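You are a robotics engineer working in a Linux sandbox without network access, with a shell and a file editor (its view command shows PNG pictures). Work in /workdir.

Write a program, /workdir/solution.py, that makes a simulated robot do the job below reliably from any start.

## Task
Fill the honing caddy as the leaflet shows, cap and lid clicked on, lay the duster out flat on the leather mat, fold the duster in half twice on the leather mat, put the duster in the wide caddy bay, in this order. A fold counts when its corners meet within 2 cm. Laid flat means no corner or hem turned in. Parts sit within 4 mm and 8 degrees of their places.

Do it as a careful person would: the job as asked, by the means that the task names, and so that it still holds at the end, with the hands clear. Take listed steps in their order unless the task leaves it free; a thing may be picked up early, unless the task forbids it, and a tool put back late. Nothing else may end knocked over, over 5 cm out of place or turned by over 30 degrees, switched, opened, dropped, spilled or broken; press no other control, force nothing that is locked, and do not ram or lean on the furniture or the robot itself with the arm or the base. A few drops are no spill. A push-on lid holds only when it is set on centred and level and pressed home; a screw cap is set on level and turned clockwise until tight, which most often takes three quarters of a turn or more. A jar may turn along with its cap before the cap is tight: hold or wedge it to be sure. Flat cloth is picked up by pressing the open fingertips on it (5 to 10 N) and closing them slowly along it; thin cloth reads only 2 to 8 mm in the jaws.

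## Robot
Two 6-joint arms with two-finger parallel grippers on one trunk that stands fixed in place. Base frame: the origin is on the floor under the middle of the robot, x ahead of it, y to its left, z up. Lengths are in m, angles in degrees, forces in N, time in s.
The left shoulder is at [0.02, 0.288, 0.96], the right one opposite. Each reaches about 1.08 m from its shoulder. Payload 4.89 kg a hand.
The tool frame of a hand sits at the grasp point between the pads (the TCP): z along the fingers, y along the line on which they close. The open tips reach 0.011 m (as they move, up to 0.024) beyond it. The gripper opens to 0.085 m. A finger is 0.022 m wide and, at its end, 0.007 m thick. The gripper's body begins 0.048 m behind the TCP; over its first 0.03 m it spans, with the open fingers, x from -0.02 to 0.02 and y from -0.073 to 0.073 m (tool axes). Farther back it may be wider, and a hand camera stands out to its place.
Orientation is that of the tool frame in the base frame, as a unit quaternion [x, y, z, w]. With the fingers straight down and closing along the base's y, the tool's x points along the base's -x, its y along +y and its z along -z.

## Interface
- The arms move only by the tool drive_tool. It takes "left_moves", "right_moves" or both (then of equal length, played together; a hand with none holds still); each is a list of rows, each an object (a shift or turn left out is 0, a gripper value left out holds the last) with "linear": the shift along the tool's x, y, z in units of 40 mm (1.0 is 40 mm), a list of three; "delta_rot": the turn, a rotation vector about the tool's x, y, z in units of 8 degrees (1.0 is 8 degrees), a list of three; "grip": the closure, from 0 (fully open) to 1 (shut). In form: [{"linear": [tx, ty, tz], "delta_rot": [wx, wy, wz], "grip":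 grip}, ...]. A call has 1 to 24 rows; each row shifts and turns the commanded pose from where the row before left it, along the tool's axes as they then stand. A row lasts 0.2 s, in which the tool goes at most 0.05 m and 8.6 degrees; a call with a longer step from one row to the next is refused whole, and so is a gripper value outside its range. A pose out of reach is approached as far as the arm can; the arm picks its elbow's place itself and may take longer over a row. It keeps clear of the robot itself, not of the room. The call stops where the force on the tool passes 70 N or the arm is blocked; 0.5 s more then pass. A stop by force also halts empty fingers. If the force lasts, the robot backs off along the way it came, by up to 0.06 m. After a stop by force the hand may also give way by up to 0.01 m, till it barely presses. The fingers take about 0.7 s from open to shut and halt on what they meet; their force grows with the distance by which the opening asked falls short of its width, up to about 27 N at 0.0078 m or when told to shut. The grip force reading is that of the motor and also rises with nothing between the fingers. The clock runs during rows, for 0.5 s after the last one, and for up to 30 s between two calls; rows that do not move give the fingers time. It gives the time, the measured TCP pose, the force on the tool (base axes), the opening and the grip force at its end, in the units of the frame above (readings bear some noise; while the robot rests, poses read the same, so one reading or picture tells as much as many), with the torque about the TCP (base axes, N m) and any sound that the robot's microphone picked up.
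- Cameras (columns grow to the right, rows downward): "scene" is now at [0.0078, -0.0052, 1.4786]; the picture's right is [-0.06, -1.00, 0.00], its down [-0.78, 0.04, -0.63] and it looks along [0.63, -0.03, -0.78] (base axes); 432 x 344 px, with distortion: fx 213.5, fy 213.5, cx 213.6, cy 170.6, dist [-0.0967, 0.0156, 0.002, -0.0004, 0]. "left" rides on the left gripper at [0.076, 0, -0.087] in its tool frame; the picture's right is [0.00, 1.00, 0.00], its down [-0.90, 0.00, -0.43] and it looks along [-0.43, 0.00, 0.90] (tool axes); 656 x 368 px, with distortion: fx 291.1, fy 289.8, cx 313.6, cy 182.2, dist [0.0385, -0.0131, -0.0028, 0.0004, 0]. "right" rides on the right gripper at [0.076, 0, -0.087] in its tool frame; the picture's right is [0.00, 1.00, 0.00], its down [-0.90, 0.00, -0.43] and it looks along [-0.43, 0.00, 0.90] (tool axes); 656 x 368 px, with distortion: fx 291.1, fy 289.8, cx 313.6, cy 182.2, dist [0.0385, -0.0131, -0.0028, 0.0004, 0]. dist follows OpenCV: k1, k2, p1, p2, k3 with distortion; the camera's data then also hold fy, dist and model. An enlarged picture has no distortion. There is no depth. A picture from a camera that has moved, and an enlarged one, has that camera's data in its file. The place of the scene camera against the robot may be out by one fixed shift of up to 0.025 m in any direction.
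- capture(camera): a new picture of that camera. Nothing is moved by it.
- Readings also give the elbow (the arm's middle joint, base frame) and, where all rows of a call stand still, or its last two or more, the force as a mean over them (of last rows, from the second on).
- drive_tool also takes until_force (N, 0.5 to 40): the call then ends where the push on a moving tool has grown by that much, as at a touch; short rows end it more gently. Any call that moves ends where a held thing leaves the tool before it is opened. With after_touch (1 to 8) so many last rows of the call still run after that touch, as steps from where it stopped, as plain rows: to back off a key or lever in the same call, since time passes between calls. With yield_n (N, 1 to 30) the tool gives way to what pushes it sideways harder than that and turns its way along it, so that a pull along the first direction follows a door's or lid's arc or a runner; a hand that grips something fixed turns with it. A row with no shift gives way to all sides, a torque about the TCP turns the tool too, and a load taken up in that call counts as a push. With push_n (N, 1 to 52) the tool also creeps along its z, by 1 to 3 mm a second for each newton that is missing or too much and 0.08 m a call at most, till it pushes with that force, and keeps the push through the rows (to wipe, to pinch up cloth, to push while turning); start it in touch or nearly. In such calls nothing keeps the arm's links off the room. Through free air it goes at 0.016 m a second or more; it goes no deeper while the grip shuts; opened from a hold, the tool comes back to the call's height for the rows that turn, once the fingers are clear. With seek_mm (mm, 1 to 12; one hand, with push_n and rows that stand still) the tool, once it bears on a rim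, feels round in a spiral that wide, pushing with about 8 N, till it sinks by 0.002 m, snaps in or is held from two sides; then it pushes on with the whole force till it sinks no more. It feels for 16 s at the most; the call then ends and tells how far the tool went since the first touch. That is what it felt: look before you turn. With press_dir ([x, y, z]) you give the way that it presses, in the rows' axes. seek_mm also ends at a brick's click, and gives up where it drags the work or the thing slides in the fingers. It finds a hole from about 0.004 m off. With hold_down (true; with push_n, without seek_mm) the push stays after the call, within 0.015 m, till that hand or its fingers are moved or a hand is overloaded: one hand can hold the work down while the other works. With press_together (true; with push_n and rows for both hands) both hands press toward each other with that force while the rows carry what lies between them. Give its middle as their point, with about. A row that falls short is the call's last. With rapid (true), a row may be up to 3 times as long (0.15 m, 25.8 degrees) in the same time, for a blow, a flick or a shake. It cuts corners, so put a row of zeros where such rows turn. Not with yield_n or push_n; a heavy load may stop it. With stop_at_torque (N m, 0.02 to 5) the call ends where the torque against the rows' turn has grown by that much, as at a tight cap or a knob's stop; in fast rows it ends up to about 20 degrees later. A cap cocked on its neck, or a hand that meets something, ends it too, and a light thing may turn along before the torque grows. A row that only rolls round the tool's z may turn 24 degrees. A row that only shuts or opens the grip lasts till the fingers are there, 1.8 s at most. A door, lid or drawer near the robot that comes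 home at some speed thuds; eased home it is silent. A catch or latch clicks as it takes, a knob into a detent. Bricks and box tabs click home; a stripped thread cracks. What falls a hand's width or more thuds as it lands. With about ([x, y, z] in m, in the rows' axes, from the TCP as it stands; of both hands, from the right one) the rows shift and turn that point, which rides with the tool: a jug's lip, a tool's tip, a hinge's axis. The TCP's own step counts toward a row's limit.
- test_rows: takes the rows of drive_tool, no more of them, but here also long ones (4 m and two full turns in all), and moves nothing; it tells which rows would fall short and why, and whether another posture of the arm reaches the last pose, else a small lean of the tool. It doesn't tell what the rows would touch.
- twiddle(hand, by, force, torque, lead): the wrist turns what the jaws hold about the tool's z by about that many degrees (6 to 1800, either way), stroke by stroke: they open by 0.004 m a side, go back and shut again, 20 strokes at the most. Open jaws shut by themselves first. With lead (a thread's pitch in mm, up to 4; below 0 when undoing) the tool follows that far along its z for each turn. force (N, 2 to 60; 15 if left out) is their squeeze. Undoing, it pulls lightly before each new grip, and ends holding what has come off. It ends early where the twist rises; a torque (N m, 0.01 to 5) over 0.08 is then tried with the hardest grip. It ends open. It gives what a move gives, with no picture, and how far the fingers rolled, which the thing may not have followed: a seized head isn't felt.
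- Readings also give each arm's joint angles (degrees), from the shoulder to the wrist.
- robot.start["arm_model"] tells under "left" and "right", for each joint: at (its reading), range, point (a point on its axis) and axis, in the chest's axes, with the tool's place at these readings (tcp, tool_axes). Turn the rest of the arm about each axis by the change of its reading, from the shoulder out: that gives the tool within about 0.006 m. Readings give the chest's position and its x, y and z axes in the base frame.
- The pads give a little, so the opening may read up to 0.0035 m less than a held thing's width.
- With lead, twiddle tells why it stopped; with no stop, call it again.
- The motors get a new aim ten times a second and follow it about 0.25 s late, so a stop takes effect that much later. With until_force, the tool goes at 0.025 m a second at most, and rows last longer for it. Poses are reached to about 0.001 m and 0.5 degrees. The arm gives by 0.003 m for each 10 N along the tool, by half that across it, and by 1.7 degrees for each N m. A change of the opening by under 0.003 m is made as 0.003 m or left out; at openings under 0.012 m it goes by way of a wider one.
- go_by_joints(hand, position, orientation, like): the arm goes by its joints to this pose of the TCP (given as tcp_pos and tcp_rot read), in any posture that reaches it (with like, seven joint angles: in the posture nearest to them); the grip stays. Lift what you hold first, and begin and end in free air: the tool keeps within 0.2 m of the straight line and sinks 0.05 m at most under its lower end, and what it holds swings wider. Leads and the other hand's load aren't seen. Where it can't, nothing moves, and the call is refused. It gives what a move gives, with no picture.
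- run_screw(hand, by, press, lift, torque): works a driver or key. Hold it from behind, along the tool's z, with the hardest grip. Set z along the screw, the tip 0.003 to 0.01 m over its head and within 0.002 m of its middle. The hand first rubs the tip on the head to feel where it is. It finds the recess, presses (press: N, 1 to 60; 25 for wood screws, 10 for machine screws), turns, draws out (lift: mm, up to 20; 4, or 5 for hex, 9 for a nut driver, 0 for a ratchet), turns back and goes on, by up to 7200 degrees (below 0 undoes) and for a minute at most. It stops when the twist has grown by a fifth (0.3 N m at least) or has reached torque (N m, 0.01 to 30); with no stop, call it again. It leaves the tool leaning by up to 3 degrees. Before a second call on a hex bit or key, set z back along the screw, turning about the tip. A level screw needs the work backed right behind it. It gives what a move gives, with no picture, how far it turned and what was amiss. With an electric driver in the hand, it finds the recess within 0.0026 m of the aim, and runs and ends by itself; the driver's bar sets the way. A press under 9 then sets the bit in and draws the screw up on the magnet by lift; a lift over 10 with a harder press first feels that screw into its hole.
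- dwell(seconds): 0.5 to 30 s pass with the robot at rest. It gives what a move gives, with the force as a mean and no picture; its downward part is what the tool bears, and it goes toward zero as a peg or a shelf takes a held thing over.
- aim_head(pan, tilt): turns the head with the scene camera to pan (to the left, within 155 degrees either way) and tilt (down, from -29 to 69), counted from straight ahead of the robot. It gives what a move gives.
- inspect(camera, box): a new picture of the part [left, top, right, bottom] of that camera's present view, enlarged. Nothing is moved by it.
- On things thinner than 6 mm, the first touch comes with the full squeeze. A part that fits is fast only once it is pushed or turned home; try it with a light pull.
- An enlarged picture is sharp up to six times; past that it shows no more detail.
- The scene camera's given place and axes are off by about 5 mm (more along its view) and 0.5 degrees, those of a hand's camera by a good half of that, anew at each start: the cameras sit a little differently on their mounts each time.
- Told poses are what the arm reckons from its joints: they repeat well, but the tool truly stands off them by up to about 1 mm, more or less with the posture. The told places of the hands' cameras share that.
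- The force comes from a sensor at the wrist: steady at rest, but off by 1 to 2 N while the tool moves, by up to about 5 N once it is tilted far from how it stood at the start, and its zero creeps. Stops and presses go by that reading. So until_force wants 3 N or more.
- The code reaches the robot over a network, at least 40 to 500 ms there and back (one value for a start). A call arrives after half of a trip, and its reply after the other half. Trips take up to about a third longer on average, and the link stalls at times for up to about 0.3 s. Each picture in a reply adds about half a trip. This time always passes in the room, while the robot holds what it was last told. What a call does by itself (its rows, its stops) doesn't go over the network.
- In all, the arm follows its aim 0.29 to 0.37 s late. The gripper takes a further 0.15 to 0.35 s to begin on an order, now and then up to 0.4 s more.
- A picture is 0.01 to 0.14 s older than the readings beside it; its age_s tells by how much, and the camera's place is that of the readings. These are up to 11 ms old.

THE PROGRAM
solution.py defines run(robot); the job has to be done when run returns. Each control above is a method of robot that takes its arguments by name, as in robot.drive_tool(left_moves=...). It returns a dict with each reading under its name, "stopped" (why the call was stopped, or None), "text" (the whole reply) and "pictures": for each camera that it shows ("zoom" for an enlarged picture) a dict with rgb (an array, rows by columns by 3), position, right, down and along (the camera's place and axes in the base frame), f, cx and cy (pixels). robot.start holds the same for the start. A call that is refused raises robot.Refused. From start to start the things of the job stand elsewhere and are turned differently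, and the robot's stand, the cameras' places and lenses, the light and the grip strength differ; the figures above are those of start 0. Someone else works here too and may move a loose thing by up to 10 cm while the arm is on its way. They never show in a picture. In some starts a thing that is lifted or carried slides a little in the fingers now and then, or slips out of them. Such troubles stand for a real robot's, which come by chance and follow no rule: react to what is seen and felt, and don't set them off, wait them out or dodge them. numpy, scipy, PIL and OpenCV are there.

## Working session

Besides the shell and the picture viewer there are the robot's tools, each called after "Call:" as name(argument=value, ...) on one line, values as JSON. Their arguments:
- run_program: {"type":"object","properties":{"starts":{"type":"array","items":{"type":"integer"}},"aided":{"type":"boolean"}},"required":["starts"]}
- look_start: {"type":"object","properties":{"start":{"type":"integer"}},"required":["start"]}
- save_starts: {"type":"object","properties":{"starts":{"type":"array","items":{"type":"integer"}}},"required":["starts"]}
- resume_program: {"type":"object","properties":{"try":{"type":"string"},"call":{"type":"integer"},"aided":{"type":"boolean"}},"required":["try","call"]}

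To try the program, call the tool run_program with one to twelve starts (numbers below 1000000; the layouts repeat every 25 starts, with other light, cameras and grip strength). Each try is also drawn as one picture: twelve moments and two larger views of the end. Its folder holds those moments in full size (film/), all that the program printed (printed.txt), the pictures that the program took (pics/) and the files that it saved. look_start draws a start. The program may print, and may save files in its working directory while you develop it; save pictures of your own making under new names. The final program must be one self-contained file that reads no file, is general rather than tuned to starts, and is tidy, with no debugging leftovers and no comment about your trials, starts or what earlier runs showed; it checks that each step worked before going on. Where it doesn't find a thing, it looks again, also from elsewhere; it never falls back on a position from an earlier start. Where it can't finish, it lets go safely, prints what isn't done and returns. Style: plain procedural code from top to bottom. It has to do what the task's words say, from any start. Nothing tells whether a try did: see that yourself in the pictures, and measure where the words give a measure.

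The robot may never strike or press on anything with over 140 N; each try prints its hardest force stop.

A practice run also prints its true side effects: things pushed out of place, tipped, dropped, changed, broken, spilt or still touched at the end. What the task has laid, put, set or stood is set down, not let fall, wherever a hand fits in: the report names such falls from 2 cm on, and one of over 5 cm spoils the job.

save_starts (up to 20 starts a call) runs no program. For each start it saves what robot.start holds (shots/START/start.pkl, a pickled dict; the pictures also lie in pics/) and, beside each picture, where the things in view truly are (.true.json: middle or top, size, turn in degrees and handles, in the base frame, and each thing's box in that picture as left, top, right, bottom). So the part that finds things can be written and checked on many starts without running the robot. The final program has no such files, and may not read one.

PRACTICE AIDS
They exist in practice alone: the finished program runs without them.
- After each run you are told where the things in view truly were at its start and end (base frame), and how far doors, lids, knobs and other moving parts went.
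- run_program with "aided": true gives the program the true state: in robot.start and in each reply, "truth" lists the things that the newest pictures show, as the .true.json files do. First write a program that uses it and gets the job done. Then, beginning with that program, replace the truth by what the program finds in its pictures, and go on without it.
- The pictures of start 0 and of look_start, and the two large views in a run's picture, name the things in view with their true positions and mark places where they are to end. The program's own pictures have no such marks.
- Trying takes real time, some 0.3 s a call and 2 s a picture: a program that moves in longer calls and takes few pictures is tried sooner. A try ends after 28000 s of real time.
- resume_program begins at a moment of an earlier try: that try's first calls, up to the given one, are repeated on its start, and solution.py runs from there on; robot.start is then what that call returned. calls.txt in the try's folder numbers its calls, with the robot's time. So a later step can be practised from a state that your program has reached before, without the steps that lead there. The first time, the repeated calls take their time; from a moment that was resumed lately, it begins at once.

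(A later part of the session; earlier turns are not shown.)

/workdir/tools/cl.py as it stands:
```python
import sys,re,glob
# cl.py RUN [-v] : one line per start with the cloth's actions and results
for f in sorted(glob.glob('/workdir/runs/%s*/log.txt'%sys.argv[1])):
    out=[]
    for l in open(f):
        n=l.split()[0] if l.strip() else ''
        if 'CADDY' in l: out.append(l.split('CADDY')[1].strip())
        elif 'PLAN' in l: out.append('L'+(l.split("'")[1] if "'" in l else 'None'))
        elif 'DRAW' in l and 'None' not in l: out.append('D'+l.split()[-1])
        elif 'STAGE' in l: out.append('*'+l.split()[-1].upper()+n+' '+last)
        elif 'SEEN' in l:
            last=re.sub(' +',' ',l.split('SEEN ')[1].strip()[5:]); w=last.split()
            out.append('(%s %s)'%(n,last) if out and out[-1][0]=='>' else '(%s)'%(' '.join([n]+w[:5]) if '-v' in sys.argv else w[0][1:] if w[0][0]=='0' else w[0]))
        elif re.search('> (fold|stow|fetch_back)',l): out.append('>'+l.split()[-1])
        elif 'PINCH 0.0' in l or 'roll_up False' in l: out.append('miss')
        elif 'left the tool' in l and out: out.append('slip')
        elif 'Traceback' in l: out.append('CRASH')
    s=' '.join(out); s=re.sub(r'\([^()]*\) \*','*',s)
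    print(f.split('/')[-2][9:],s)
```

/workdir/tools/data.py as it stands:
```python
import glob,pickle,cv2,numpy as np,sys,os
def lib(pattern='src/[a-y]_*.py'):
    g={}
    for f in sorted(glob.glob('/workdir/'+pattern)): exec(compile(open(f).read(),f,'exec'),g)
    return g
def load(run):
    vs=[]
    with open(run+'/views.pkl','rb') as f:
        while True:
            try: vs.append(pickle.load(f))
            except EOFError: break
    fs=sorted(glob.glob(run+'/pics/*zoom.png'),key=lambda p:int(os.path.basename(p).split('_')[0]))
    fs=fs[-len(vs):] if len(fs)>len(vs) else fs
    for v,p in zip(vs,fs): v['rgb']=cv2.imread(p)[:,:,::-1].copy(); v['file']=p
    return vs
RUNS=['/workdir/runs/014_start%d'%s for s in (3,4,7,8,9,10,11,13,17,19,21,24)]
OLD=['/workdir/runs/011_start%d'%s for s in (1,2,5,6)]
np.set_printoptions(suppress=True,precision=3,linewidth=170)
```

Call:
run_program(starts=[73,74,75,76,78,79,80,81,82,83,84,85], aided=true)

```text
start 73: the program ran to its end; ended at 836 s after 431 calls; force stops 0; side effects: none; picture: runs/051_start73/film.png
truly, at the start (base frame, m): honing caddy middle [0.825, -0.251, 0.755], turned -43.0 degrees; coarse bench stone middle [0.723, -0.366, 0.761], turned -49.0 degrees; coarse slip stone middle [0.765, -0.487, 0.746], turned -135.0 degrees; medium bench stone middle [0.596, -0.226, 0.761], turned -48.0 degrees; medium slip stone middle [0.66, -0.38, 0.746], turned 0.0 degrees; fine bench stone middle [0.808, -0.452, 0.761], turned -48.0 degrees; fine slip stone middle [0.57, -0.275, 0.746], turned 45.0 degrees; brass wire brush middle [0.971, -0.431, 0.746], turned -161.0 degrees; honing oil bottle middle [0.987, -0.519, 0.79], turned -117.0 degrees; polishing paste pot middle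 [1.118, -0.367, 0.764], turned -46.0 degrees; nozzle cap middle [0.52, -0.039, 0.754], turned 50.0 degrees; paste pot lid middle [0.474, -0.188, 0.746], turned -103.0 degrees; duster middle [0.404, -0.051, 0.756], its own corners [[0.507, -0.086, 0.755], [0.459, -0.119, 0.742], [0.304, 0.009, 0.741], [0.465, 0.022, 0.741]], 38% lying open; leather mat top [0.651, 0.092, 0.743], turned -45.0 degrees; wide caddy bay top [0.772, -0.201, 0.748], turned -43.0 degrees; honing caddy leaflet middle [1.013, -0.091, 0.873], turned -48.0 degrees
truly, at the end (base frame, m): honing caddy middle [0.825, -0.251, 0.755], turned -43.0 degrees; coarse bench stone middle [0.879, -0.335, 0.769], turned -43.0 degrees; coarse slip stone middle [0.868, -0.268, 0.785], turned -43.0 degrees; medium bench stone middle [0.858, -0.357, 0.769], turned -43.0 degrees; medium slip stone middle [0.896, -0.293, 0.785], turned -43.0 degrees; fine bench stone middle [0.837, -0.381, 0.769], turned -43.0 degrees; fine slip stone middle [0.922, -0.318, 0.785], turned -43.0 degrees; brass wire brush middle [0.949, -0.343, 0.802], turned 47.0 degrees; honing oil bottle middle [0.916, -0.238, 0.798], turned -59.0 degrees; polishing paste pot middle [0.969, -0.287, 0.772], turned -27.0 degrees; nozzle cap middle [0.916, -0.238, 0.842], turned -96.0 degrees; paste pot lid middle [0.969, -0.287, 0.795], turned -31.0 degrees; duster middle [0.767, -0.213, 0.754], its own corners [[0.846, -0.218, 0.749], [0.848, -0.229, 0.749], [0.832, -0.231, 0.749], [0.826, -0.22, 0.749]], 25% lying open; leather mat top [0.651, 0.092, 0.743], turned -45.0 degrees; wide caddy bay top [0.772, -0.201, 0.748], turned -43.0 degrees
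Done.
calls 431 real 1918 cpu 42

start 74: the program ran to its end; ended at 1188 s after 643 calls; force stops 0; side effects: none; picture: runs/051_start74/film.png
truly, at the start (base frame, m): honing caddy middle [0.891, -0.177, 0.755], turned -45.0 degrees; coarse bench stone middle [0.771, -0.382, 0.761], turned -38.0 degrees; coarse slip stone middle [0.858, -0.448, 0.746], turned 0.0 degrees; medium bench stone middle [0.874, -0.373, 0.761], turned -48.0 degrees; medium slip stone middle [0.742, -0.237, 0.746], turned 0.0 degrees; fine bench stone middle [1.061, -0.44, 0.761], turned -137.0 degrees; fine slip stone middle [0.655, -0.069, 0.746], turned 0.0 degrees; brass wire brush middle [0.975, -0.41, 0.746], turned -110.0 degrees; honing oil bottle middle [1.124, -0.268, 0.79], turned 86.0 degrees; polishing paste pot middle [1.077, -0.335, 0.764], turned -68.0 degrees; nozzle cap middle [0.587, 0.043, 0.754], turned -137.0 degrees; paste pot lid middle [0.633, -0.164, 0.746], turned 160.0 degrees; duster middle [0.471, 0.027, 0.754], its own corners [[0.577, -0.013, 0.753], [0.531, -0.035, 0.745], [0.385, 0.09, 0.741], [0.514, 0.121, 0.741]], 39% lying open; leather mat top [0.721, 0.162, 0.743], turned -45.0 degrees; wide caddy bay top [0.839, -0.125, 0.748], turned -45.0 degrees
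truly, at the end (base frame, m): honing caddy middle [0.87, -0.195, 0.755], turned -56.0 degrees; coarse bench stone middle [0.904, -0.29, 0.769], turned -56.0 degrees; coarse slip stone middle [0.907, -0.221, 0.785], turned -56.0 degrees; medium bench stone middle [0.878, -0.306, 0.769], turned -56.0 degrees; medium slip stone middle [0.928, -0.251, 0.785], turned -56.0 degrees; fine bench stone middle [0.851, -0.323, 0.769], turned 123.0 degrees; fine slip stone middle [0.948, -0.282, 0.785], turned -56.0 degrees; brass wire brush middle [0.969, -0.313, 0.802], turned 34.0 degrees; honing oil bottle middle [1.123, -0.268, 0.79], turned 77.0 degrees; polishing paste pot middle [1.001, -0.264, 0.772], turned -95.0 degrees; nozzle cap middle [0.535, 0.012, 0.748], turned -127.0 degrees; paste pot lid middle [0.633, -0.164, 0.746], turned 160.0 degrees; duster middle [0.816, -0.149, 0.755], its own corners [[0.875, -0.186, 0.75], [0.871, -0.188, 0.749], [0.885, -0.197, 0.759], [0.894, -0.183, 0.752]], 27% lying open; leather mat top [0.721, 0.162, 0.743], turned -45.0 degrees; wide caddy bay top [0.829, -0.134, 0.748], turned -56.0 degrees
Not done: bottle in its place, lid in its place, cap in its place, duster laid flat, duster folded once, duster folded twice, duster put in the bay.
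calls 643 real 2980 cpu 73

start 75: the program ran to its end; ended at 1042 s after 536 calls; force stops 0; side effects: none; picture: runs/051_start75/film.png
truly, at the start (base frame, m): honing caddy middle [0.845, -0.231, 0.755], turned -42.0 degrees; coarse bench stone middle [0.736, -0.326, 0.761], turned -47.0 degrees; coarse slip stone middle [0.796, -0.433, 0.746], turned 0.0 degrees; medium bench stone middle [0.613, -0.2, 0.761], turned -38.0 degrees; medium slip stone middle [0.698, -0.377, 0.746], turned -135.0 degrees; fine bench stone middle [0.939, -0.603, 0.761], turned -161.0 degrees; fine slip stone middle [0.623, -0.312, 0.746], turned -135.0 degrees; brass wire brush middle [0.87, -0.542, 0.746], turned -129.0 degrees; honing oil bottle middle [1.028, -0.412, 0.79], turned 98.0 degrees; polishing paste pot middle [1.102, -0.459, 0.764], turned 71.0 degrees; nozzle cap middle [0.577, -0.114, 0.754], turned -62.0 degrees; paste pot lid middle [0.487, -0.163, 0.746], turned 53.0 degrees; duster middle [0.421, -0.048, 0.754], its own corners [[0.529, -0.089, 0.749], [0.482, -0.117, 0.744], [0.306, -0.001, 0.741], [0.477, 0.046, 0.741]], 41% lying open; leather mat top [0.651, 0.092, 0.743], turned -45.0 degrees; wide caddy bay top [0.79, -0.182, 0.748], turned -42.0 degrees
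truly, at the end (base frame, m): honing caddy middle [0.845, -0.231, 0.755], turned -42.0 degrees; coarse bench stone middle [0.901, -0.314, 0.769], turned -42.0 degrees; coarse slip stone middle [0.887, -0.246, 0.785], turned -42.0 degrees; medium bench stone middle [0.879, -0.337, 0.769], turned -42.0 degrees; medium slip stone middle [0.914, -0.271, 0.785], turned -42.0 degrees; fine bench stone middle [0.858, -0.36, 0.769], turned 138.0 degrees; fine slip stone middle [0.942, -0.296, 0.785], turned -42.0 degrees; brass wire brush middle [0.969, -0.321, 0.802], turned 48.0 degrees; honing oil bottle middle [0.935, -0.217, 0.798], turned 154.0 degrees; nozzle cap middle [0.935, -0.217, 0.842], turned -75.0 degrees; paste pot lid middle [0.989, -0.265, 0.795], turned 1.0 degrees; duster middle [0.685, 0.037, 0.755], its own corners [[0.7, -0.051, 0.748], [0.661, 0.019, 0.744], [0.663, 0.018, 0.744], [0.677, -0.004, 0.743]], 24% lying open; leather mat top [0.651, 0.092, 0.743], turned -45.0 degrees; wide caddy bay top [0.79, -0.182, 0.748], turned -42.0 degrees
Not done: duster laid flat, duster folded once, duster folded twice, duster put in the bay.
calls 536 real 3010 cpu 44

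start 76: the program ran to its end; ended at 1043 s after 541 calls; force stops 1, the hardest at 70 N; side effects: none; picture: runs/051_start76/film.png
truly, at the start (base frame, m): honing caddy middle [0.847, -0.293, 0.755], turned -45.0 degrees; coarse bench stone middle [0.66, -0.403, 0.761], turned -49.0 degrees; coarse slip stone middle [0.792, -0.519, 0.746], turned -135.0 degrees; medium bench stone middle [0.632, -0.27, 0.761], turned -45.0 degrees; medium slip stone middle [0.725, -0.421, 0.746], turned 0.0 degrees; fine bench stone middle [0.805, -0.439, 0.761], turned -49.0 degrees; fine slip stone middle [0.615, -0.158, 0.746], turned -135.0 degrees; brass wire brush middle [0.933, -0.537, 0.746], turned -150.0 degrees; honing oil bottle middle [1.053, -0.534, 0.79], turned -59.0 degrees; polishing paste pot middle [1.097, -0.364, 0.764], turned -114.0 degrees; nozzle cap middle [0.69, -0.329, 0.754], turned -67.0 degrees; paste pot lid middle [0.483, -0.183, 0.746], turned -130.0 degrees; duster middle [0.447, -0.09, 0.756], its own corners [[0.536, -0.124, 0.743], [0.486, -0.151, 0.741], [0.323, -0.041, 0.741], [0.515, 0.008, 0.744]], 40% lying open; leather mat top [0.686, 0.056, 0.743], turned -45.0 degrees; wide caddy bay top [0.795, -0.241, 0.748], turned -45.0 degrees
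truly, at the end (base frame, m): honing caddy middle [0.847, -0.293, 0.755], turned -45.0 degrees; coarse bench stone middle [0.9, -0.378, 0.769], turned -45.0 degrees; coarse slip stone middle [0.89, -0.31, 0.785], turned -44.0 degrees; medium bench stone middle [0.877, -0.4, 0.769], turned -44.0 degrees; medium slip stone middle [0.916, -0.336, 0.785], turned -45.0 degrees; fine bench stone middle [0.856, -0.422, 0.769], turned -45.0 degrees; fine slip stone middle [0.943, -0.362, 0.785], turned -45.0 degrees; brass wire brush middle [0.968, -0.389, 0.802], turned 45.0 degrees; honing oil bottle middle [0.937, -0.283, 0.798], turned -118.0 degrees; polishing paste pot middle [0.989, -0.335, 0.772], turned -91.0 degrees; nozzle cap middle [0.937, -0.283, 0.842], turned -64.0 degrees; paste pot lid middle [0.989, -0.335, 0.795], turned 133.0 degrees; duster middle [0.792, -0.241, 0.756], its own corners [[0.865, -0.259, 0.749], [0.867, -0.235, 0.749], [0.873, -0.226, 0.753], [0.863, -0.22, 0.765]], 25% lying open; leather mat top [0.686, 0.056, 0.743], turned -45.0 degrees; wide caddy bay top [0.795, -0.241, 0.748], turned -45.0 degrees
Done.
calls 541 real 2535 cpu 50

start 78: the program ran to its end; ended at 1260 s after 575 calls; force stops 0; side effects: none; picture: runs/051_start78/film.png
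truly, at the start (base frame, m): honing caddy middle [0.903, -0.193, 0.755], turned -47.0 degrees; coarse bench stone middle [0.779, -0.276, 0.761], turned -46.0 degrees; coarse slip stone middle [0.855, -0.391, 0.746], turned 0.0 degrees; medium bench stone middle [0.69, -0.197, 0.761], turned -41.0 degrees; medium slip stone middle [0.752, -0.324, 0.746], turned -135.0 degrees; fine bench stone middle [0.873, -0.358, 0.761], turned -46.0 degrees; fine slip stone middle [0.663, -0.233, 0.746], turned 0.0 degrees; brass wire brush middle [0.96, -0.434, 0.746], turned -139.0 degrees; honing oil bottle middle [1.024, -0.452, 0.79], turned 156.0 degrees; polishing paste pot middle [1.1, -0.368, 0.764], turned -112.0 degrees; nozzle cap middle [0.669, -0.046, 0.754], turned -24.0 degrees; paste pot lid middle [0.584, -0.115, 0.746], turned -23.0 degrees; duster middle [0.492, 0.023, 0.754], its own corners [[0.6, -0.018, 0.749], [0.553, -0.046, 0.744], [0.377, 0.07, 0.741], [0.547, 0.117, 0.741]], 41% lying open; leather mat top [0.721, 0.162, 0.743], turned -45.0 degrees; wide caddy bay top [0.853, -0.139, 0.748], turned -47.0 degrees
truly, at the end (base frame, m): honing caddy middle [0.881, -0.211, 0.755], turned -58.0 degrees; coarse bench stone middle [0.911, -0.306, 0.769], turned -58.0 degrees; coarse slip stone middle [0.916, -0.237, 0.785], turned -58.0 degrees; medium bench stone middle [0.885, -0.322, 0.769], turned -58.0 degrees; medium slip stone middle [0.936, -0.269, 0.785], turned -58.0 degrees; fine bench stone middle [0.857, -0.338, 0.769], turned -58.0 degrees; fine slip stone middle [0.956, -0.3, 0.785], turned -58.0 degrees; brass wire brush middle [0.975, -0.332, 0.802], turned 32.0 degrees; honing oil bottle middle [0.971, -0.221, 0.798], turned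 -167.0 degrees; nozzle cap middle [0.971, -0.221, 0.842], turned -43.0 degrees; paste pot lid middle [1.009, -0.284, 0.795], turned -1.0 degrees; duster middle [0.674, 0.202, 0.749], its own corners [[0.521, 0.175, 0.744], [0.673, 0.338, 0.744], [0.744, 0.295, 0.744], [0.721, 0.062, 0.751]], 65% lying open; leather mat top [0.721, 0.162, 0.743], turned -45.0 degrees; wide caddy bay top [0.842, -0.148, 0.748], turned -58.0 degrees
Not done: duster laid flat, duster folded once, duster folded twice, duster put in the bay.
calls 575 real 2947 cpu 56

start 79: the program ran to its end; ended at 1013 s after 507 calls; force stops 0; side effects: none; picture: runs/051_start79/film.png
truly, at the start (base frame, m): honing caddy middle [0.825, -0.261, 0.755], turned -42.0 degrees; coarse bench stone middle [0.746, -0.381, 0.761], turned -38.0 degrees; coarse slip stone middle [0.807, -0.495, 0.746], turned -135.0 degrees; medium bench stone middle [0.622, -0.268, 0.761], turned -38.0 degrees; medium slip stone middle [0.707, -0.426, 0.746], turned 0.0 degrees; fine bench stone middle [1.006, -0.478, 0.761], turned -74.0 degrees; fine slip stone middle [0.564, -0.292, 0.746], turned -135.0 degrees; brass wire brush middle [0.905, -0.529, 0.746], turned -145.0 degrees; honing oil bottle middle [1.024, -0.37, 0.79], turned -45.0 degrees; polishing paste pot middle [1.096, -0.403, 0.764], turned -76.0 degrees; nozzle cap middle [0.583, -0.111, 0.754], turned -167.0 degrees; paste pot lid middle [0.495, -0.175, 0.746], turned -115.0 degrees; duster middle [0.407, -0.077, 0.755], its own corners [[0.514, -0.102, 0.752], [0.467, -0.132, 0.746], [0.295, -0.036, 0.741], [0.454, 0.014, 0.741]], 39% lying open; leather mat top [0.651, 0.092, 0.743], turned -45.0 degrees; wide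 caddy bay top [0.771, -0.211, 0.748], turned -42.0 degrees
truly, at the end (base frame, m): honing caddy middle [0.825, -0.261, 0.755], turned -42.0 degrees; coarse bench stone middle [0.881, -0.344, 0.769], turned -42.0 degrees; coarse slip stone middle [0.867, -0.278, 0.785], turned -42.0 degrees; medium bench stone middle [0.859, -0.367, 0.769], turned -42.0 degrees; medium slip stone middle [0.895, -0.302, 0.785], turned -42.0 degrees; fine bench stone middle [0.839, -0.39, 0.769], turned -43.0 degrees; fine slip stone middle [0.923, -0.326, 0.785], turned -43.0 degrees; brass wire brush middle [0.95, -0.352, 0.802], turned 47.0 degrees; honing oil bottle middle [0.915, -0.246, 0.798], turned 2.0 degrees; nozzle cap middle [0.916, -0.246, 0.842], turned 177.0 degrees; paste pot lid middle [0.97, -0.296, 0.795], turned -29.0 degrees; duster middle [0.582, 0.11, 0.76], its own corners [[0.582, 0.191, 0.744], [0.579, 0.056, 0.755], [0.561, 0.119, 0.744], [0.563, 0.141, 0.744]], 19% lying open; leather mat top [0.651, 0.092, 0.743], turned -45.0 degrees; wide caddy bay top [0.771, -0.211, 0.748], turned -42.0 degrees
Not done: duster laid flat, duster folded once, duster folded twice, duster put in the bay.
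calls 507 real 2799 cpu 48

start 80: the program ran to its end; ended at 1203 s after 625 calls; force stops 0; side effects: none; picture: runs/051_start80/film.png
truly, at the start (base frame, m): honing caddy middle [0.891, -0.177, 0.755], turned -45.0 degrees; coarse bench stone middle [0.6, -0.198, 0.761], turned -45.0 degrees; coarse slip stone middle [0.853, -0.433, 0.746], turned -135.0 degrees; medium bench stone middle [0.735, -0.227, 0.761], turned -35.0 degrees; medium slip stone middle [0.747, -0.297, 0.746], turned -135.0 degrees; fine bench stone middle [0.855, -0.341, 0.761], turned 148.0 degrees; fine slip stone middle [0.667, -0.216, 0.746], turned 0.0 degrees; brass wire brush middle [0.987, -0.439, 0.746], turned -137.0 degrees; honing oil bottle middle [1.122, -0.276, 0.79], turned 79.0 degrees; polishing paste pot middle [1.053, -0.34, 0.764], turned 85.0 degrees; nozzle cap middle [0.64, -0.042, 0.754], turned 143.0 degrees; paste pot lid middle [0.579, -0.082, 0.746], turned 148.0 degrees; duster middle [0.474, 0.017, 0.757], its own corners [[0.582, -0.002, 0.752], [0.532, -0.042, 0.741], [0.353, 0.046, 0.741], [0.514, 0.104, 0.741]], 35% lying open; leather mat top [0.721, 0.162, 0.743], turned -45.0 degrees; wide caddy bay top [0.839, -0.125, 0.748], turned -45.0 degrees
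truly, at the end (base frame, m): honing caddy middle [0.869, -0.194, 0.755], turned -56.0 degrees; coarse bench stone middle [0.903, -0.289, 0.769], turned -56.0 degrees; coarse slip stone middle [0.906, -0.219, 0.785], turned -56.0 degrees; medium bench stone middle [0.878, -0.305, 0.769], turned -56.0 degrees; medium slip stone middle [0.927, -0.25, 0.785], turned -56.0 degrees; fine bench stone middle [0.851, -0.323, 0.769], turned 124.0 degrees; fine slip stone middle [0.948, -0.28, 0.785], turned -56.0 degrees; brass wire brush middle [0.968, -0.311, 0.802], turned 34.0 degrees; honing oil bottle middle [0.959, -0.201, 0.798], turned -165.0 degrees; polishing paste pot middle [1.001, -0.261, 0.772], turned 117.0 degrees; nozzle cap middle [0.959, -0.201, 0.842], turned 123.0 degrees; paste pot lid middle [1.001, -0.261, 0.795], turned 112.0 degrees; duster middle [0.702, 0.161, 0.747], its own corners [[0.699, 0.0, 0.744], [0.838, 0.193, 0.752], [0.741, 0.281, 0.745], [0.606, 0.087, 0.746]], 68% lying open; leather mat top [0.721, 0.162, 0.743], turned -45.0 degrees; wide caddy bay top [0.828, -0.133, 0.748], turned -56.0 degrees
Not done: duster laid flat, duster folded once, duster folded twice, duster put in the bay.
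calls 625 real 2824 cpu 55

start 81: the program ran to its end; ended at 1230 s after 593 calls; force stops 1, the hardest at 70 N; side effects: none; picture: runs/051_start81/film.png
truly, at the start (base frame, m): honing caddy middle [0.94, -0.266, 0.755], turned -42.0 degrees; coarse bench stone middle [0.849, -0.389, 0.761], turned -62.0 degrees; coarse slip stone middle [0.885, -0.526, 0.746], turned 0.0 degrees; medium bench stone middle [0.744, -0.276, 0.761], turned -53.0 degrees; medium slip stone middle [0.776, -0.383, 0.746], turned 0.0 degrees; fine bench stone middle [0.935, -0.498, 0.761], turned -47.0 degrees; fine slip stone middle [0.701, -0.308, 0.746], turned 0.0 degrees; brass wire brush middle [0.988, -0.559, 0.746], turned -131.0 degrees; honing oil bottle middle [1.109, -0.476, 0.79], turned -30.0 degrees; polishing paste pot middle [1.033, -0.595, 0.764], turned 10.0 degrees; nozzle cap middle [0.637, -0.275, 0.754], turned 168.0 degrees; paste pot lid middle [0.649, -0.204, 0.746], turned -51.0 degrees; duster middle [0.521, -0.101, 0.753], its own corners [[0.63, -0.142, 0.75], [0.582, -0.171, 0.741], [0.42, -0.059, 0.741], [0.558, 0.022, 0.741]], 46% lying open; leather mat top [0.757, 0.056, 0.743], turned -45.0 degrees; wide caddy bay top [0.885, -0.216, 0.748], turned -42.0 degrees
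truly, at the end (base frame, m): honing caddy middle [0.906, -0.288, 0.755], turned -59.0 degrees; coarse bench stone middle [0.936, -0.383, 0.769], turned -59.0 degrees; coarse slip stone middle [0.942, -0.315, 0.785], turned -59.0 degrees; medium bench stone middle [0.91, -0.399, 0.769], turned -59.0 degrees; medium slip stone middle [0.961, -0.347, 0.785], turned -59.0 degrees; fine bench stone middle [0.882, -0.415, 0.769], turned -59.0 degrees; fine slip stone middle [0.981, -0.378, 0.785], turned 31.0 degrees; brass wire brush middle [0.999, -0.41, 0.802], turned 32.0 degrees; honing oil bottle middle [0.997, -0.299, 0.798], turned 2.0 degrees; polishing paste pot middle [1.034, -0.362, 0.772], turned 31.0 degrees; nozzle cap middle [0.997, -0.299, 0.842], turned 168.0 degrees; paste pot lid middle [1.034, -0.362, 0.795], turned 19.0 degrees; duster middle [0.691, 0.107, 0.756], its own corners [[0.746, 0.049, 0.745], [0.613, 0.11, 0.753], [0.737, 0.027, 0.744], [0.727, 0.06, 0.749]], 23% lying open; leather mat top [0.757, 0.056, 0.743], turned -45.0 degrees; wide caddy bay top [0.869, -0.225, 0.748], turned -59.0 degrees
Not done: duster laid flat, duster folded once, duster folded twice, duster put in the bay.
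calls 593 real 2900 cpu 54

start 82: the program ran to its end; ended at 1176 s after 557 calls; force stops 0; side effects: none; picture: runs/051_start82/film.png
truly, at the start (base frame, m): honing caddy middle [0.82, -0.248, 0.755], turned -45.0 degrees; coarse bench stone middle [0.715, -0.364, 0.761], turned 139.0 degrees; coarse slip stone middle [0.827, -0.453, 0.746], turned 0.0 degrees; medium bench stone middle [0.625, -0.253, 0.761], turned -45.0 degrees; medium slip stone middle [0.675, -0.413, 0.746], turned 0.0 degrees; fine bench stone middle [1.03, -0.47, 0.761], turned -110.0 degrees; fine slip stone middle [0.581, -0.275, 0.746], turned -135.0 degrees; brass wire brush middle [0.964, -0.428, 0.746], turned -114.0 degrees; honing oil bottle middle [0.928, -0.566, 0.79], turned 1.0 degrees; polishing paste pot middle [1.078, -0.358, 0.764], turned 71.0 degrees; nozzle cap middle [0.489, -0.133, 0.754], turned 66.0 degrees; paste pot lid middle [0.564, -0.153, 0.746], turned -6.0 degrees; duster middle [0.391, -0.041, 0.755], its own corners [[0.502, -0.069, 0.749], [0.451, -0.095, 0.743], [0.271, -0.013, 0.741], [0.428, 0.066, 0.741]], 42% lying open; leather mat top [0.651, 0.092, 0.743], turned -45.0 degrees; wide caddy bay top [0.768, -0.196, 0.748], turned -45.0 degrees
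truly, at the end (base frame, m): honing caddy middle [0.82, -0.248, 0.755], turned -45.0 degrees; coarse bench stone middle [0.872, -0.333, 0.769], turned 135.0 degrees; coarse slip stone middle [0.862, -0.264, 0.785], turned -45.0 degrees; medium bench stone middle [0.85, -0.355, 0.769], turned -45.0 degrees; medium slip stone middle [0.889, -0.291, 0.785], turned -45.0 degrees; fine bench stone middle [0.828, -0.376, 0.769], turned -45.0 degrees; fine slip stone middle [0.914, -0.317, 0.785], turned -45.0 degrees; brass wire brush middle [0.941, -0.344, 0.802], turned 44.0 degrees; honing oil bottle middle [0.911, -0.237, 0.798], turned 64.0 degrees; polishing paste pot middle [0.964, -0.289, 0.772], turned -18.0 degrees; nozzle cap middle [0.911, -0.237, 0.842], turned 130.0 degrees; paste pot lid middle [0.964, -0.289, 0.795], turned 19.0 degrees; duster middle [0.597, 0.109, 0.753], its own corners [[0.599, 0.07, 0.744], [0.584, 0.081, 0.744], [0.592, 0.001, 0.75], [0.575, 0.07, 0.745]], 24% lying open; leather mat top [0.651, 0.092, 0.743], turned -45.0 degrees; wide caddy bay top [0.768, -0.196, 0.748], turned -45.0 degrees
Not done: duster laid flat, duster folded once, duster folded twice, duster put in the bay.
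calls 557 real 2901 cpu 51

start 83: the program ran to its end; ended at 1125 s after 540 calls; force stops 0; side effects: none; picture: runs/051_start83/film.png
truly, at the start (base frame, m): honing caddy middle [0.818, -0.24, 0.755], turned -45.0 degrees; coarse bench stone middle [0.735, -0.384, 0.761], turned -43.0 degrees; coarse slip stone middle [0.831, -0.477, 0.746], turned 0.0 degrees; medium bench stone middle [0.576, -0.134, 0.761], turned -111.0 degrees; medium slip stone middle [0.701, -0.432, 0.746], turned 45.0 degrees; fine bench stone middle [0.784, -0.54, 0.761], turned -48.0 degrees; fine slip stone middle [0.625, -0.262, 0.746], turned 0.0 degrees; brass wire brush middle [0.948, -0.444, 0.746], turned -134.0 degrees; honing oil bottle middle [1.019, -0.524, 0.79], turned 46.0 degrees; polishing paste pot middle [1.086, -0.441, 0.764], turned -119.0 degrees; nozzle cap middle [0.675, -0.309, 0.754], turned -111.0 degrees; paste pot lid middle [0.535, -0.237, 0.746], turned 152.0 degrees; duster middle [0.387, -0.039, 0.754], its own corners [[0.498, -0.07, 0.752], [0.438, -0.119, 0.741], [0.253, -0.055, 0.729], [0.415, 0.081, 0.741]], 45% lying open; leather mat top [0.651, 0.092, 0.743], turned -45.0 degrees; wide caddy bay top [0.766, -0.188, 0.748], turned -45.0 degrees
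truly, at the end (base frame, m): honing caddy middle [0.818, -0.24, 0.755], turned -45.0 degrees; coarse bench stone middle [0.869, -0.325, 0.769], turned -45.0 degrees; coarse slip stone middle [0.859, -0.257, 0.785], turned -45.0 degrees; medium bench stone middle [0.848, -0.347, 0.769], turned 135.0 degrees; medium slip stone middle [0.886, -0.283, 0.785], turned -45.0 degrees; fine bench stone middle [0.826, -0.369, 0.769], turned -45.0 degrees; fine slip stone middle [0.912, -0.31, 0.785], turned -45.0 degrees; brass wire brush middle [0.937, -0.336, 0.802], turned 45.0 degrees; honing oil bottle middle [0.908, -0.229, 0.798], turned 100.0 degrees; nozzle cap middle [0.908, -0.229, 0.842], turned -108.0 degrees; paste pot lid middle [0.961, -0.281, 0.795], turned -163.0 degrees; duster middle [0.668, 0.038, 0.756], its own corners [[0.542, 0.015, 0.747], [0.63, -0.022, 0.755], [0.729, 0.083, 0.745], [0.684, 0.066, 0.743]], 26% lying open; leather mat top [0.651, 0.092, 0.743], turned -45.0 degrees; wide caddy bay top [0.766, -0.188, 0.748], turned -45.0 degrees
Not done: duster laid flat, duster folded once, duster folded twice, duster put in the bay.
calls 540 real 2931 cpu 58

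start 84: the program ran to its end; ended at 804 s after 427 calls; force stops 0; side effects: none; picture: runs/051_start84/film.png
truly, at the start (base frame, m): honing caddy middle [0.888, -0.176, 0.755], turned -44.0 degrees; coarse bench stone middle [0.791, -0.298, 0.761], turned -46.0 degrees; coarse slip stone middle [0.889, -0.381, 0.746], turned 0.0 degrees; medium bench stone middle [0.698, -0.178, 0.761], turned -51.0 degrees; medium slip stone middle [0.765, -0.32, 0.746], turned 0.0 degrees; fine bench stone middle [0.833, -0.446, 0.761], turned -52.0 degrees; fine slip stone middle [0.624, -0.195, 0.746], turned 0.0 degrees; brass wire brush middle [1.023, -0.418, 0.746], turned -139.0 degrees; honing oil bottle middle [1.13, -0.387, 0.79], turned 33.0 degrees; polishing paste pot middle [1.067, -0.471, 0.764], turned -176.0 degrees; nozzle cap middle [0.634, -0.04, 0.754], turned -16.0 degrees; paste pot lid middle [0.606, -0.097, 0.746], turned -143.0 degrees; duster middle [0.466, 0.028, 0.755], its own corners [[0.573, 0.006, 0.75], [0.531, -0.033, 0.743], [0.359, 0.069, 0.741], [0.514, 0.134, 0.741]], 43% lying open; leather mat top [0.721, 0.162, 0.743], turned -45.0 degrees; wide caddy bay top [0.836, -0.125, 0.748], turned -44.0 degrees
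truly, at the end (base frame, m): honing caddy middle [0.867, -0.194, 0.755], turned -56.0 degrees; coarse bench stone middle [0.902, -0.288, 0.769], turned -55.0 degrees; coarse slip stone middle [0.905, -0.22, 0.785], turned -55.0 degrees; medium bench stone middle [0.878, -0.305, 0.769], turned -56.0 degrees; medium slip stone middle [0.926, -0.25, 0.785], turned -56.0 degrees; fine bench stone middle [0.85, -0.322, 0.769], turned -56.0 degrees; fine slip stone middle [0.946, -0.28, 0.785], turned -55.0 degrees; brass wire brush middle [0.969, -0.311, 0.802], turned 34.0 degrees; honing oil bottle middle [0.958, -0.201, 0.798], turned 2.0 degrees; polishing paste pot middle [1.001, -0.262, 0.772], turned -150.0 degrees; nozzle cap middle [0.958, -0.201, 0.842], turned -36.0 degrees; paste pot lid middle [1.001, -0.262, 0.795], turned -113.0 degrees; duster middle [0.835, -0.131, 0.752], its own corners [[0.913, -0.141, 0.755], [0.908, -0.147, 0.749], [0.913, -0.14, 0.749], [0.917, -0.14, 0.75]], 26% lying open; leather mat top [0.721, 0.162, 0.743], turned -45.0 degrees; wide caddy bay top [0.826, -0.134, 0.748], turned -56.0 degrees
Done.
calls 427 real 1606 cpu 36

start 85: the program ran to its end; ended at 1286 s after 581 calls; force stops 0; side effects: none; picture: runs/051_start85/film.png
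truly, at the start (base frame, m): honing caddy middle [0.912, -0.152, 0.755], turned -48.0 degrees; coarse bench stone middle [0.754, -0.349, 0.761], turned 136.0 degrees; coarse slip stone middle [0.862, -0.406, 0.746], turned 0.0 degrees; medium bench stone middle [0.694, -0.152, 0.761], turned -38.0 degrees; medium slip stone middle [0.746, -0.277, 0.746], turned -135.0 degrees; fine bench stone middle [0.85, -0.306, 0.761], turned -54.0 degrees; fine slip stone middle [0.648, -0.177, 0.746], turned -135.0 degrees; brass wire brush middle [0.972, -0.424, 0.746], turned -128.0 degrees; honing oil bottle middle [1.111, -0.344, 0.79], turned -124.0 degrees; polishing paste pot middle [0.997, -0.515, 0.764], turned -168.0 degrees; nozzle cap middle [0.691, -0.227, 0.754], turned 119.0 degrees; paste pot lid middle [0.605, -0.086, 0.746], turned 0.0 degrees; duster middle [0.47, 0.04, 0.755], its own corners [[0.567, -0.025, 0.754], [0.504, -0.042, 0.75], [0.339, 0.075, 0.741], [0.518, 0.16, 0.744]], 47% lying open; leather mat top [0.721, 0.162, 0.743], turned -45.0 degrees; wide caddy bay top [0.863, -0.097, 0.748], turned -48.0 degrees
truly, at the end (base frame, m): honing caddy middle [0.879, -0.175, 0.755], turned -64.0 degrees; coarse bench stone middle [0.9, -0.274, 0.769], turned 116.0 degrees; coarse slip stone middle [0.914, -0.205, 0.785], turned -64.0 degrees; medium bench stone middle [0.873, -0.287, 0.769], turned -64.0 degrees; medium slip stone middle [0.929, -0.239, 0.785], turned 25.0 degrees; fine bench stone middle [0.843, -0.299, 0.769], turned -65.0 degrees; fine slip stone middle [0.945, -0.272, 0.785], turned 27.0 degrees; brass wire brush middle [0.961, -0.305, 0.802], turned 27.0 degrees; honing oil bottle middle [0.969, -0.195, 0.798], turned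 -109.0 degrees; polishing paste pot middle [1.0, -0.261, 0.772], turned -141.0 degrees; nozzle cap middle [0.969, -0.195, 0.842], turned 119.0 degrees; paste pot lid middle [1.0, -0.261, 0.795], turned 46.0 degrees; duster middle [0.765, 0.204, 0.748], its own corners [[0.841, 0.22, 0.746], [0.844, 0.208, 0.747], [0.845, 0.208, 0.744], [0.841, 0.203, 0.747]], 25% lying open; leather mat top [0.721, 0.162, 0.743], turned -45.0 degrees; wide caddy bay top [0.848, -0.109, 0.748], turned -64.0 degrees
Not done: duster laid flat, duster folded once, duster folded twice, duster put in the bay.
calls 581 real 2905 cpu 51
```

```bash
cd /workdir; python tools/cl.py 051; grep -h BY_CORNER runs/051_*/log.txt | awk '{printf "%s ",$3}'
```

```text
73 True real 505 (.33) L-1 (.51) L+1 (.55) L+1 (.87) D-u80 (.96) D+u72 (.98) D+u50 (.92) D+v24 (.97) D+u35 (.99) DS290:10 *FLAT#369 1.01 243/5 248/5 242/5 244/4 XY [243 240 244 243 343 343] 3D 343 >fold_once *ONCE#388 0.47 120/3 244/4 101/4 255/11 XY [ 2 243 3 243 242 245] 3D 244 >fold_again *TWICE#411 0.24 110/8 129/12 116/8 123/10 XY [18 11 6 6 7 15] 3D 18 >stow *BAY#430 0.25 119/4 125/4 113/8 117/5 XY [11 16 12 20 19 24] 3D 23
74 False real 544 (.37) L-1 (.66) L+1 slip (.69) L-1 (.75) D-v56 (.86) D+u79 (.94) D-v79 (.99) D+v97 (1.02) D+v21 *FLAT#403 1.01 242/4 251/5 241/7 245/6 XY [245 241 237 242 344 338] 3D 343 >fold_once (#422 0.51 119/3 253/11 120/14 251/4 XY [245 11 242 27 256 232] 3D 255) L+1 (.41) L-1 (.49) L+1 (.76) D-v94 (.98) D-u43 (.99) L+1 (.89) D-u89 (1.00) D+u86 *FLAT#580 1.02 247/4 243/6 242/4 249/3 XY [241 247 247 237 338 349] 3D 348 >fold_once *ONCE#600 0.50 121/4 251/6 119/6 246/7 XY [ 6 247 4 240 241 246] 3D 246 >fold_again slip *TWICE#623 0.26 122/3 128/10 124/9 121/4 XY [ 7 7 12 11 1 11] 3D 17 >stow (#642 0.26 113/5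 129/9 137/14 117/15 XY [ 4 17 17 19 15 24] 3D 23)
75 True real 454 (.38) L+1 (.47) L+1 (.93) D-u77 (1.01) D+u49 *FLAT#281 1.01 243/3 248/6 243/4 245/4 XY [241 244 244 245 345 344] 3D 345 >fold_once *ONCE#300 0.49 117/6 251/5 118/10 248/6 XY [245 14 244 16 248 241] 3D 248 >fold_again *TWICE#323 0.24 121/9 115/3 118/12 119/6 XY [16 16 8 24 31 11] 3D 31 >stow (#342 0.25 139/16 145/16 118/9 93/16 XY [24 16 16 11 9 33] 3D 32) L+1 slip (.30) L-1 (.75) D+u99 (.97) D+v77 (.98) D-u44 (1.00) D-v42 *FLAT#445 1.02 244/5 246/3 247/4 247/5 XY [243 245 245 243 344 346] 3D 345 >fold_once *ONCE#464 0.51 119/4 250/6 126/6 244/3 XY [243 2 243 2 245 241] 3D 244 >fold_again slip *TWICE#487 0.26 123/3 123/3 122/5 123/7 XY [3 2 2 6 4 4] 3D 7 >stow (#506 0.23 103/7 135/13 119/12 112/5 XY [36 19 24 16 40 24] 3D 40) L+1 (.23)
76 True real 543 (.50) L+1 slip miss (.46) L-1 (.54) L+1 (.57) L+1 (.73) L-1 slip (.70) L+1 (.77) D-v129 (.99) D-u56 (.99) D+v100 (1.00) D+u52 (1.02) D+v80 (.99) D-u77 (1.02) D+u63 *FLAT#479 1.02 246/6 246/9 250/7 242/6 XY [238 242 243 241 345 336] 3D 345 >fold_once *ONCE#498 0.50 120/4 244/7 124/7 247/7 XY [ 9 235 3 245 242 237] 3D 244 >fold_again *TWICE#521 0.26 124/3 126/5 123/6 123/3 XY [ 7 6 11 12 12 9] 3D 21 >stow *BAY#540 0.25 121/12 119/14 125/9 118/3 XY [24 11 12 39 34 16] 3D 42
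78 True real 707 (.38) L+1 (.46) L+1 (.81) D-u138 (1.00) D+u50 *FLAT#371 1.02 247/3 249/4 247/10 242/7 XY [241 243 247 246 347 343] 3D 347 >fold_once (#390 0.49 104/6 251/6 129/8 251/13 XY [243 6 248 3 250 241] 3D 249) L+1 (.69) L-1 (.49) L+1 slip (.82) D-u127 (1.00) D+u82 (1.02) D+u30 *FLAT#504 1.01 245/4 248/4 246/5 241/4 XY [241 245 247 244 345 346] 3D 345 >fold_once (#524 0.47 124/10 255/10 98/12 251/8 XY [246 8 245 23 254 237] 3D 253) L+1 (.56) L-1 (.65)
79 True real 514 (.36) L+1 slip (.68) L+1 slip (.85) D+v37 (.93) D-u102 (1.01) D+u78 *FLAT#319 1.02 245/3 248/3 246/4 244/4 XY [245 245 245 248 350 345] 3D 350 >fold_once *ONCE#339 0.51 120/3 252/4 123/3 246/3 XY [245 4 245 4 249 241] 3D 248 >fold_again *TWICE#362 0.26 123/4 127/6 126/10 120/6 XY [13 2 4 18 15 6] 3D 18 >stow (#381 0.25 121/19 132/11 126/7 116/11 XY [28 21 15 8 17 32] 3D 31) L-1 (.14) L+1 miss (.12) L-1 slip (.12) L-1 (.15) L-1 miss (.18)
80 True real 511 (.32) L-1 slip (.69) L+1 slip (.78) D-u107 (1.00) D+u68 *FLAT#325 1.03 244/3 247/3 247/4 248/3 XY [248 245 247 248 351 347] 3D 351 >fold_once *ONCE#346 0.51 123/3 249/4 122/5 246/4 XY [248 4 247 1 248 246] 3D 248 >fold_again (#369 0.25 125/4 123/14 123/11 118/4 XY [20 14 9 2 11 18] 3D 21) L-1 (.31) L+1 slip (.55) L-1 (.89) D+u65 (.98) D-v99 (.98) L+1 slip (.95) DS194:15 (.95) DS294:11 (.91) D-u83 (1.01) D+u54 (.97) D-u67 (1.01) D+u72 *FLAT#574 1.02 247/3 247/2 248/5 243/5 XY [243 246 246 245 351 342] 3D 351 >fold_once slip (.52) L-1 slip (.69)
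81 True real 669 (.43) L+1 (.63) L+1 (.59) L+1 (.86) D-u106 (.96) D+u98 (.96) D-u72 (1.00) D+u59 *FLAT#444 1.01 246/4 249/5 247/5 240/5 XY [237 246 245 242 345 341] 3D 345 >fold_once *ONCE#465 0.50 120/6 251/8 121/5 242/8 XY [242 4 245 1 246 241] 3D 246 >fold_again *TWICE#488 0.26 125/3 124/3 121/2 120/3 XY [5 3 9 6 8 7] 3D 8 >stow (#507 0.26 46/3 142/23 159/27 178/83 XY [18 20 5 12 7 25] 3D 25) L+1 (.25) L-1 (.26) L+1 miss (.21)
82 True real 466 (.38) L+1 slip (.54) L+1 (.88) D-u110 (1.01) D+u78 *FLAT#284 1.02 241/5 245/7 246/3 247/5 XY [243 247 243 244 346 345] 3D 346 >fold_once (#304 0.49 113/11 257/10 118/6 246/12 XY [245 8 246 17 252 238] 3D 252) L-1 (.70) L+1 (.91) D+v46 (.94) D-v29 (.98) D+u44 (1.01) D-u23 *FLAT#405 1.03 246/3 246/6 247/5 248/6 XY [243 246 247 245 349 346] 3D 348 >fold_once (#424 0.44 107/4 245/4 107/3 245/3 XY [240 10 248 4 244 243] 3D 247) L+1 (.93) D-u40 *FLAT#465 1.02 246/6 248/5 244/6 247/4 XY [240 246 247 242 347 344] 3D 346 >fold_once *ONCE#485 0.45 107/4 247/6 107/4 248/6 XY [242 3 247 1 245 244] 3D 246 >fold_again *TWICE#508 0.22 108/3 130/10 109/10 108/7 XY [21 6 11 14 15 15] 3D 21 >stow (#527 0.23 104/7 126/13 120/11 118/11 XY [15 5 11 23 20 14] 3D 23) L-1 (.23)
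83 True real 478 (.42) L+1 slip slip (.64) L-1 slip slip (.71) D+u106 (.77) L+1 slip (.93) D-u58 *FLAT#324 1.01 245/3 245/4 244/8 245/4 XY [243 246 241 236 344 340] 3D 343 >fold_once (#343 0.47 117/17 274/31 101/8 248/17 XY [ 30 247 33 238 267 216] 3D 266) L+1 (.29) L-1 slip slip (.35) L+1 miss (.35) L-1 slip (.32) L+1 slip (.28) L+1 miss (.21) L+1 slip (.26) L+1 (.22)
84 True real 562 (.39) L+1 slip (.75) D-u122 (.85) D-u34 (.84) L+1 (.92) D-u122 (1.01) D+u39 *FLAT#365 1.03 247/2 247/4 248/5 246/4 XY [245 245 246 247 349 346] 3D 348 >fold_once *ONCE#384 0.51 126/3 253/8 118/9 245/6 XY [247 2 245 3 248 245] 3D 247 >fold_again slip *TWICE#407 0.25 125/4 121/6 123/11 122/3 XY [ 6 2 12 7 8 10] 3D 12 >stow *BAY#426 0.25 122/2 120/4 123/4 120/6 XY [ 8 9 4 4 1 11] 3D 11
85 True real 586 (.44) L+1 slip slip (.57) L-1 (.42) L+1 slip (.74) D-v114 (.93) D+v140 (.94) D-u65 (.97) L+1 (.34) L-1 (.54) L+1 (.70) L-1 (.59) L+1 (.90) D-u122 (1.00) D+u73 *FLAT#536 1.02 244/4 247/3 245/6 246/4 XY [242 243 245 243 344 343] 3D 344 >fold_once slip *ONCE#557 0.47 121/4 247/5 99/3 248/18 XY [242 4 246 1 246 242] 3D 246 >fold_again (#580 0.24 110/10 135/7 119/12 111/11 XY [12 1 6 17 13 6] 3D 17)
True True True False False True True True False False False True 
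```

```bash
cd /workdir; cat tools/maps.py; python tools/maps.py 051 >/dev/null 2>&1; grep -h -A60 '> stow' runs/051_start76/log.txt | grep -v dots | cut -c1-200 | head -32
```

```text
import sys; sys.path.insert(0,'/workdir/tools')
from data import *
import re,glob
globals().update(lib())
# maps.py RUN : caches the cloth maps of a run in /tmp/maps_RUN.pkl ; import for show()
def build(run):
    out=[]
    for d in sorted(glob.glob('/workdir/runs/%s_*'%run)):
        vs=[v for v in load(d) if 'see_cloth' in v['by']]; L=[l for l in open(d+'/log.txt') if l[0]=='#']; act=''
        for l in L:
            n=int(l.split()[0][1:])
            if 'PLAN' in l: act='L'+(l.split("'")[1] if "'" in l else 'N')
            elif 'DRAW' in l and 'None' not in l: act='D'+l.split()[-1]
            elif re.search('> (fold|stow|fetch_back)',l): act=l.split()[-1]
            elif 'left the tool' in l: act+='!'
            elif 'STAGE' in l: out[-1]['ok']=True
            elif 'SEEN area' in l:
                pair=[v for v in vs if v['n']<=n][-2:]; v=pair[-1]; job=v['job']; t=v['truth'].get('duster'); own=apply(inverse(job['bench']),t['own_corners']) if t else np.zeros((4,3))
                mid=(job['cloth near'].min(0)+job['cloth near'].max(0))/2
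                c=cloth_map(job,pair,mid,{'fold_o':.005,'fold_a':.008}.get(act[:6],.013 if act[:4]=='stow' else .003))
                if c: c['shade']=c['shade'].astype(np.float32)
                out.append(dict(start=int(d.split('start')[1]),n=n,act=act,own=own,t=t,c=c,ok=False,job=job))
    pickle.dump(out,open('/tmp/maps_%s.pkl'%run,'wb'))
def maps(run): return [m for m in pickle.load(open('/tmp/maps_%s.pkl'%run,'rb')) if m['c']]
def tile(m,k=.62,R=150,hems=True):
    c=m['c']; mid=(c['rim'].min(0)+c['rim'].max(0))/2; x,y=((mid-c['origin'])[:2]*1000).astype(int)+200
    sh=c['shade'].mean(0); sh=sh-np.median(sh[c['area']]); im=np.pad(np.clip(140+250*sh,20,255)*c['area'],200)[y-R:y+R,x-R:x+R][::-1]
    im=cv2.cvtColor(cv2.resize(im.astype(np.uint8),None,fx=k,fy=k,interpolation=cv2.INTER_AREA),cv2.COLOR_GRAY2BGR)
    P=lambda p:(int(((p[0]-mid[0])*1000+R)*k),int((R-(p[1]-mid[1])*1000)*k))
    cv2.rectangle(im,P((-.153,-.153)),P((.153,.153)),(0,90,160),1)
    for h in hems_of(c) if hems else ():
        x,y=P(h['ends'].mean(0)-h['outward']*.03); cv2.putText(im,'%d/%d'%(1000*h['length'],1000*h['fault']),(x-20,y+4),0,.34,(0,255,255),1)
    for j,p in enumerate(m['own']): cv2.circle(im,P(p),3,[(0,0,255),(255,0,0),(0,255,0),(255,255,255)][j],1)
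    cv2.putText(im,'%d #%d %s %.2f%s'%(m['start'],m['n'],m['act'],share_shown(c),' OK'*m['ok']),(2,9),0,.34,(255,255,255),1); m['P']=P
    return im
def sheet(ims,cols):
    ims=list(ims)
    while len(ims)%cols: ims.append(0*ims[0])
    cv2.imwrite('/workdir/pics/m1.png',np.vstack([np.hstack(ims[k:k+cols]) for k in range(0,len(ims),cols)]))
if __name__=='__main__': build(sys.argv[1])
#521 > stow
#521  > survey
#522   . 1000.5 {} r1 [ 639.2   97.8 1065.4] F[-0.7 -0.7  0. ] g84.8 !! stops so far: 1, the hardest at 70 N
#523   . 1002.9 {'rapid': True} r8 [ 785.7 -355.1 1141.7] F[-0.4 -0.6  0.2] g84.8 !! stops so far: 1, the hardest at 70 N
#524  < survey ok 
#524  > find_caddy
#524  < find_caddy True 
#524  > roll_up right
#525   . 1005.8 {'rapid': True} r8 [683.9  51.9 834.2] F[-0.3 -0.9  0.4] g46.0 !! stops so far: 1, the hardest at 70 N
#526   . 1007.5 {} r5 [683.7  51.1 780.7] F[-0.6 -0.2  0.6] g46.0 !! stops so far: 1, the hardest at 70 N
#527   . 1009.4 {'until_force': 5} r5 [682.9  51.6 767.4] F[-0.7 -1.2  2.2] g46.0 !! stops so far: 1, the hardest at 70 N | stopped in row 5 (right hand): touch
#528   . 1012.5 {'push_n': 6} r12 [703.7  71.7 769. ] F[-3.8 -4.3  7.5] g14.0 !! stops so far: 1, the hardest at 70 N
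#529   . 1013.5 {} r1 [703.6  72.4 770.1] F[-0.8 -1.3  1.1] g13.2 !! stops so far: 1, the hardest at 70 N
#530   . 1019.4 {} r2 [703.2  72.2 770.8] F[-0.8 -2.2  2.2] g4.0 !! stops so far: 1, the hardest at 70 N
#530  < roll_up True 
#531  . 1025.0 {} r24 [765.8 -84.7 920.6] F[-0.6 -0.4  0.7] g3.6 !! stops so far: 1, the hardest at 70 N
#532  . 1030.5 {} r24 [ 763.9 -270.4  804.5] F[ 0.3 -0.9 -0.6] g3.6 !! stops so far: 1, the hardest at 70 N
#533  . 1031.9 {} r3 [ 757.4 -276.7  782.3] F[-0.2 -0.7  0.2] g3.6 !! stops so far: 1, the hardest at 70 N
#534  CLOTH down [[349,-99,9],[334,-80,9],[330,-68,14],[317,-68,25]] sides [24 14 17 47] 0.23 top 32.0 real 2513
#535  . 1033.9 {} r5 [ 767.1 -267.6  789.4] F[ 0.3 -0.8 -0.6] g29.6 !! stops so far: 1, the hardest at 70 N
#536  . 1036.0 {} r7 [ 739.3 -294.5  848.8] F[-0.3 -0.8 -1. ] g29.6 !! stops so far: 1, the hardest at 70 N
#536 < stow None 
#537 . 1038.6 {'rapid': True} r9 [ 804.7 -285.5 1042.2] F[-0.6 -0.9  0.4] g85.2 !! stops so far: 1, the hardest at 70 N
#539 . 1040.4 {'rapid': True} r4 [ 757.7 -195.5 1040.1] F[-0.9 -0.7  0.3] g85.2 !! stops so far: 1, the hardest at 70 N
#540 CLOTH seen [[349,-94,9],[334,-76,9],[332,-65,13],[320,-68,25]] sides [24 12 17 42] 0.25 top 30.0 real 2531
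#540 SEEN area 0.25 121/12 119/14 125/9 118/3 XY [24 11 12 39 34 16] 3D 42
#540 STAGE put in the bay
#541 . 1043.2 {'rapid': True} r8 [ 451.1 -599.7 1052. ] F[-0.5 -0.3  0.6] g30.4 !! stops so far: 1, the hardest at 70 N
```

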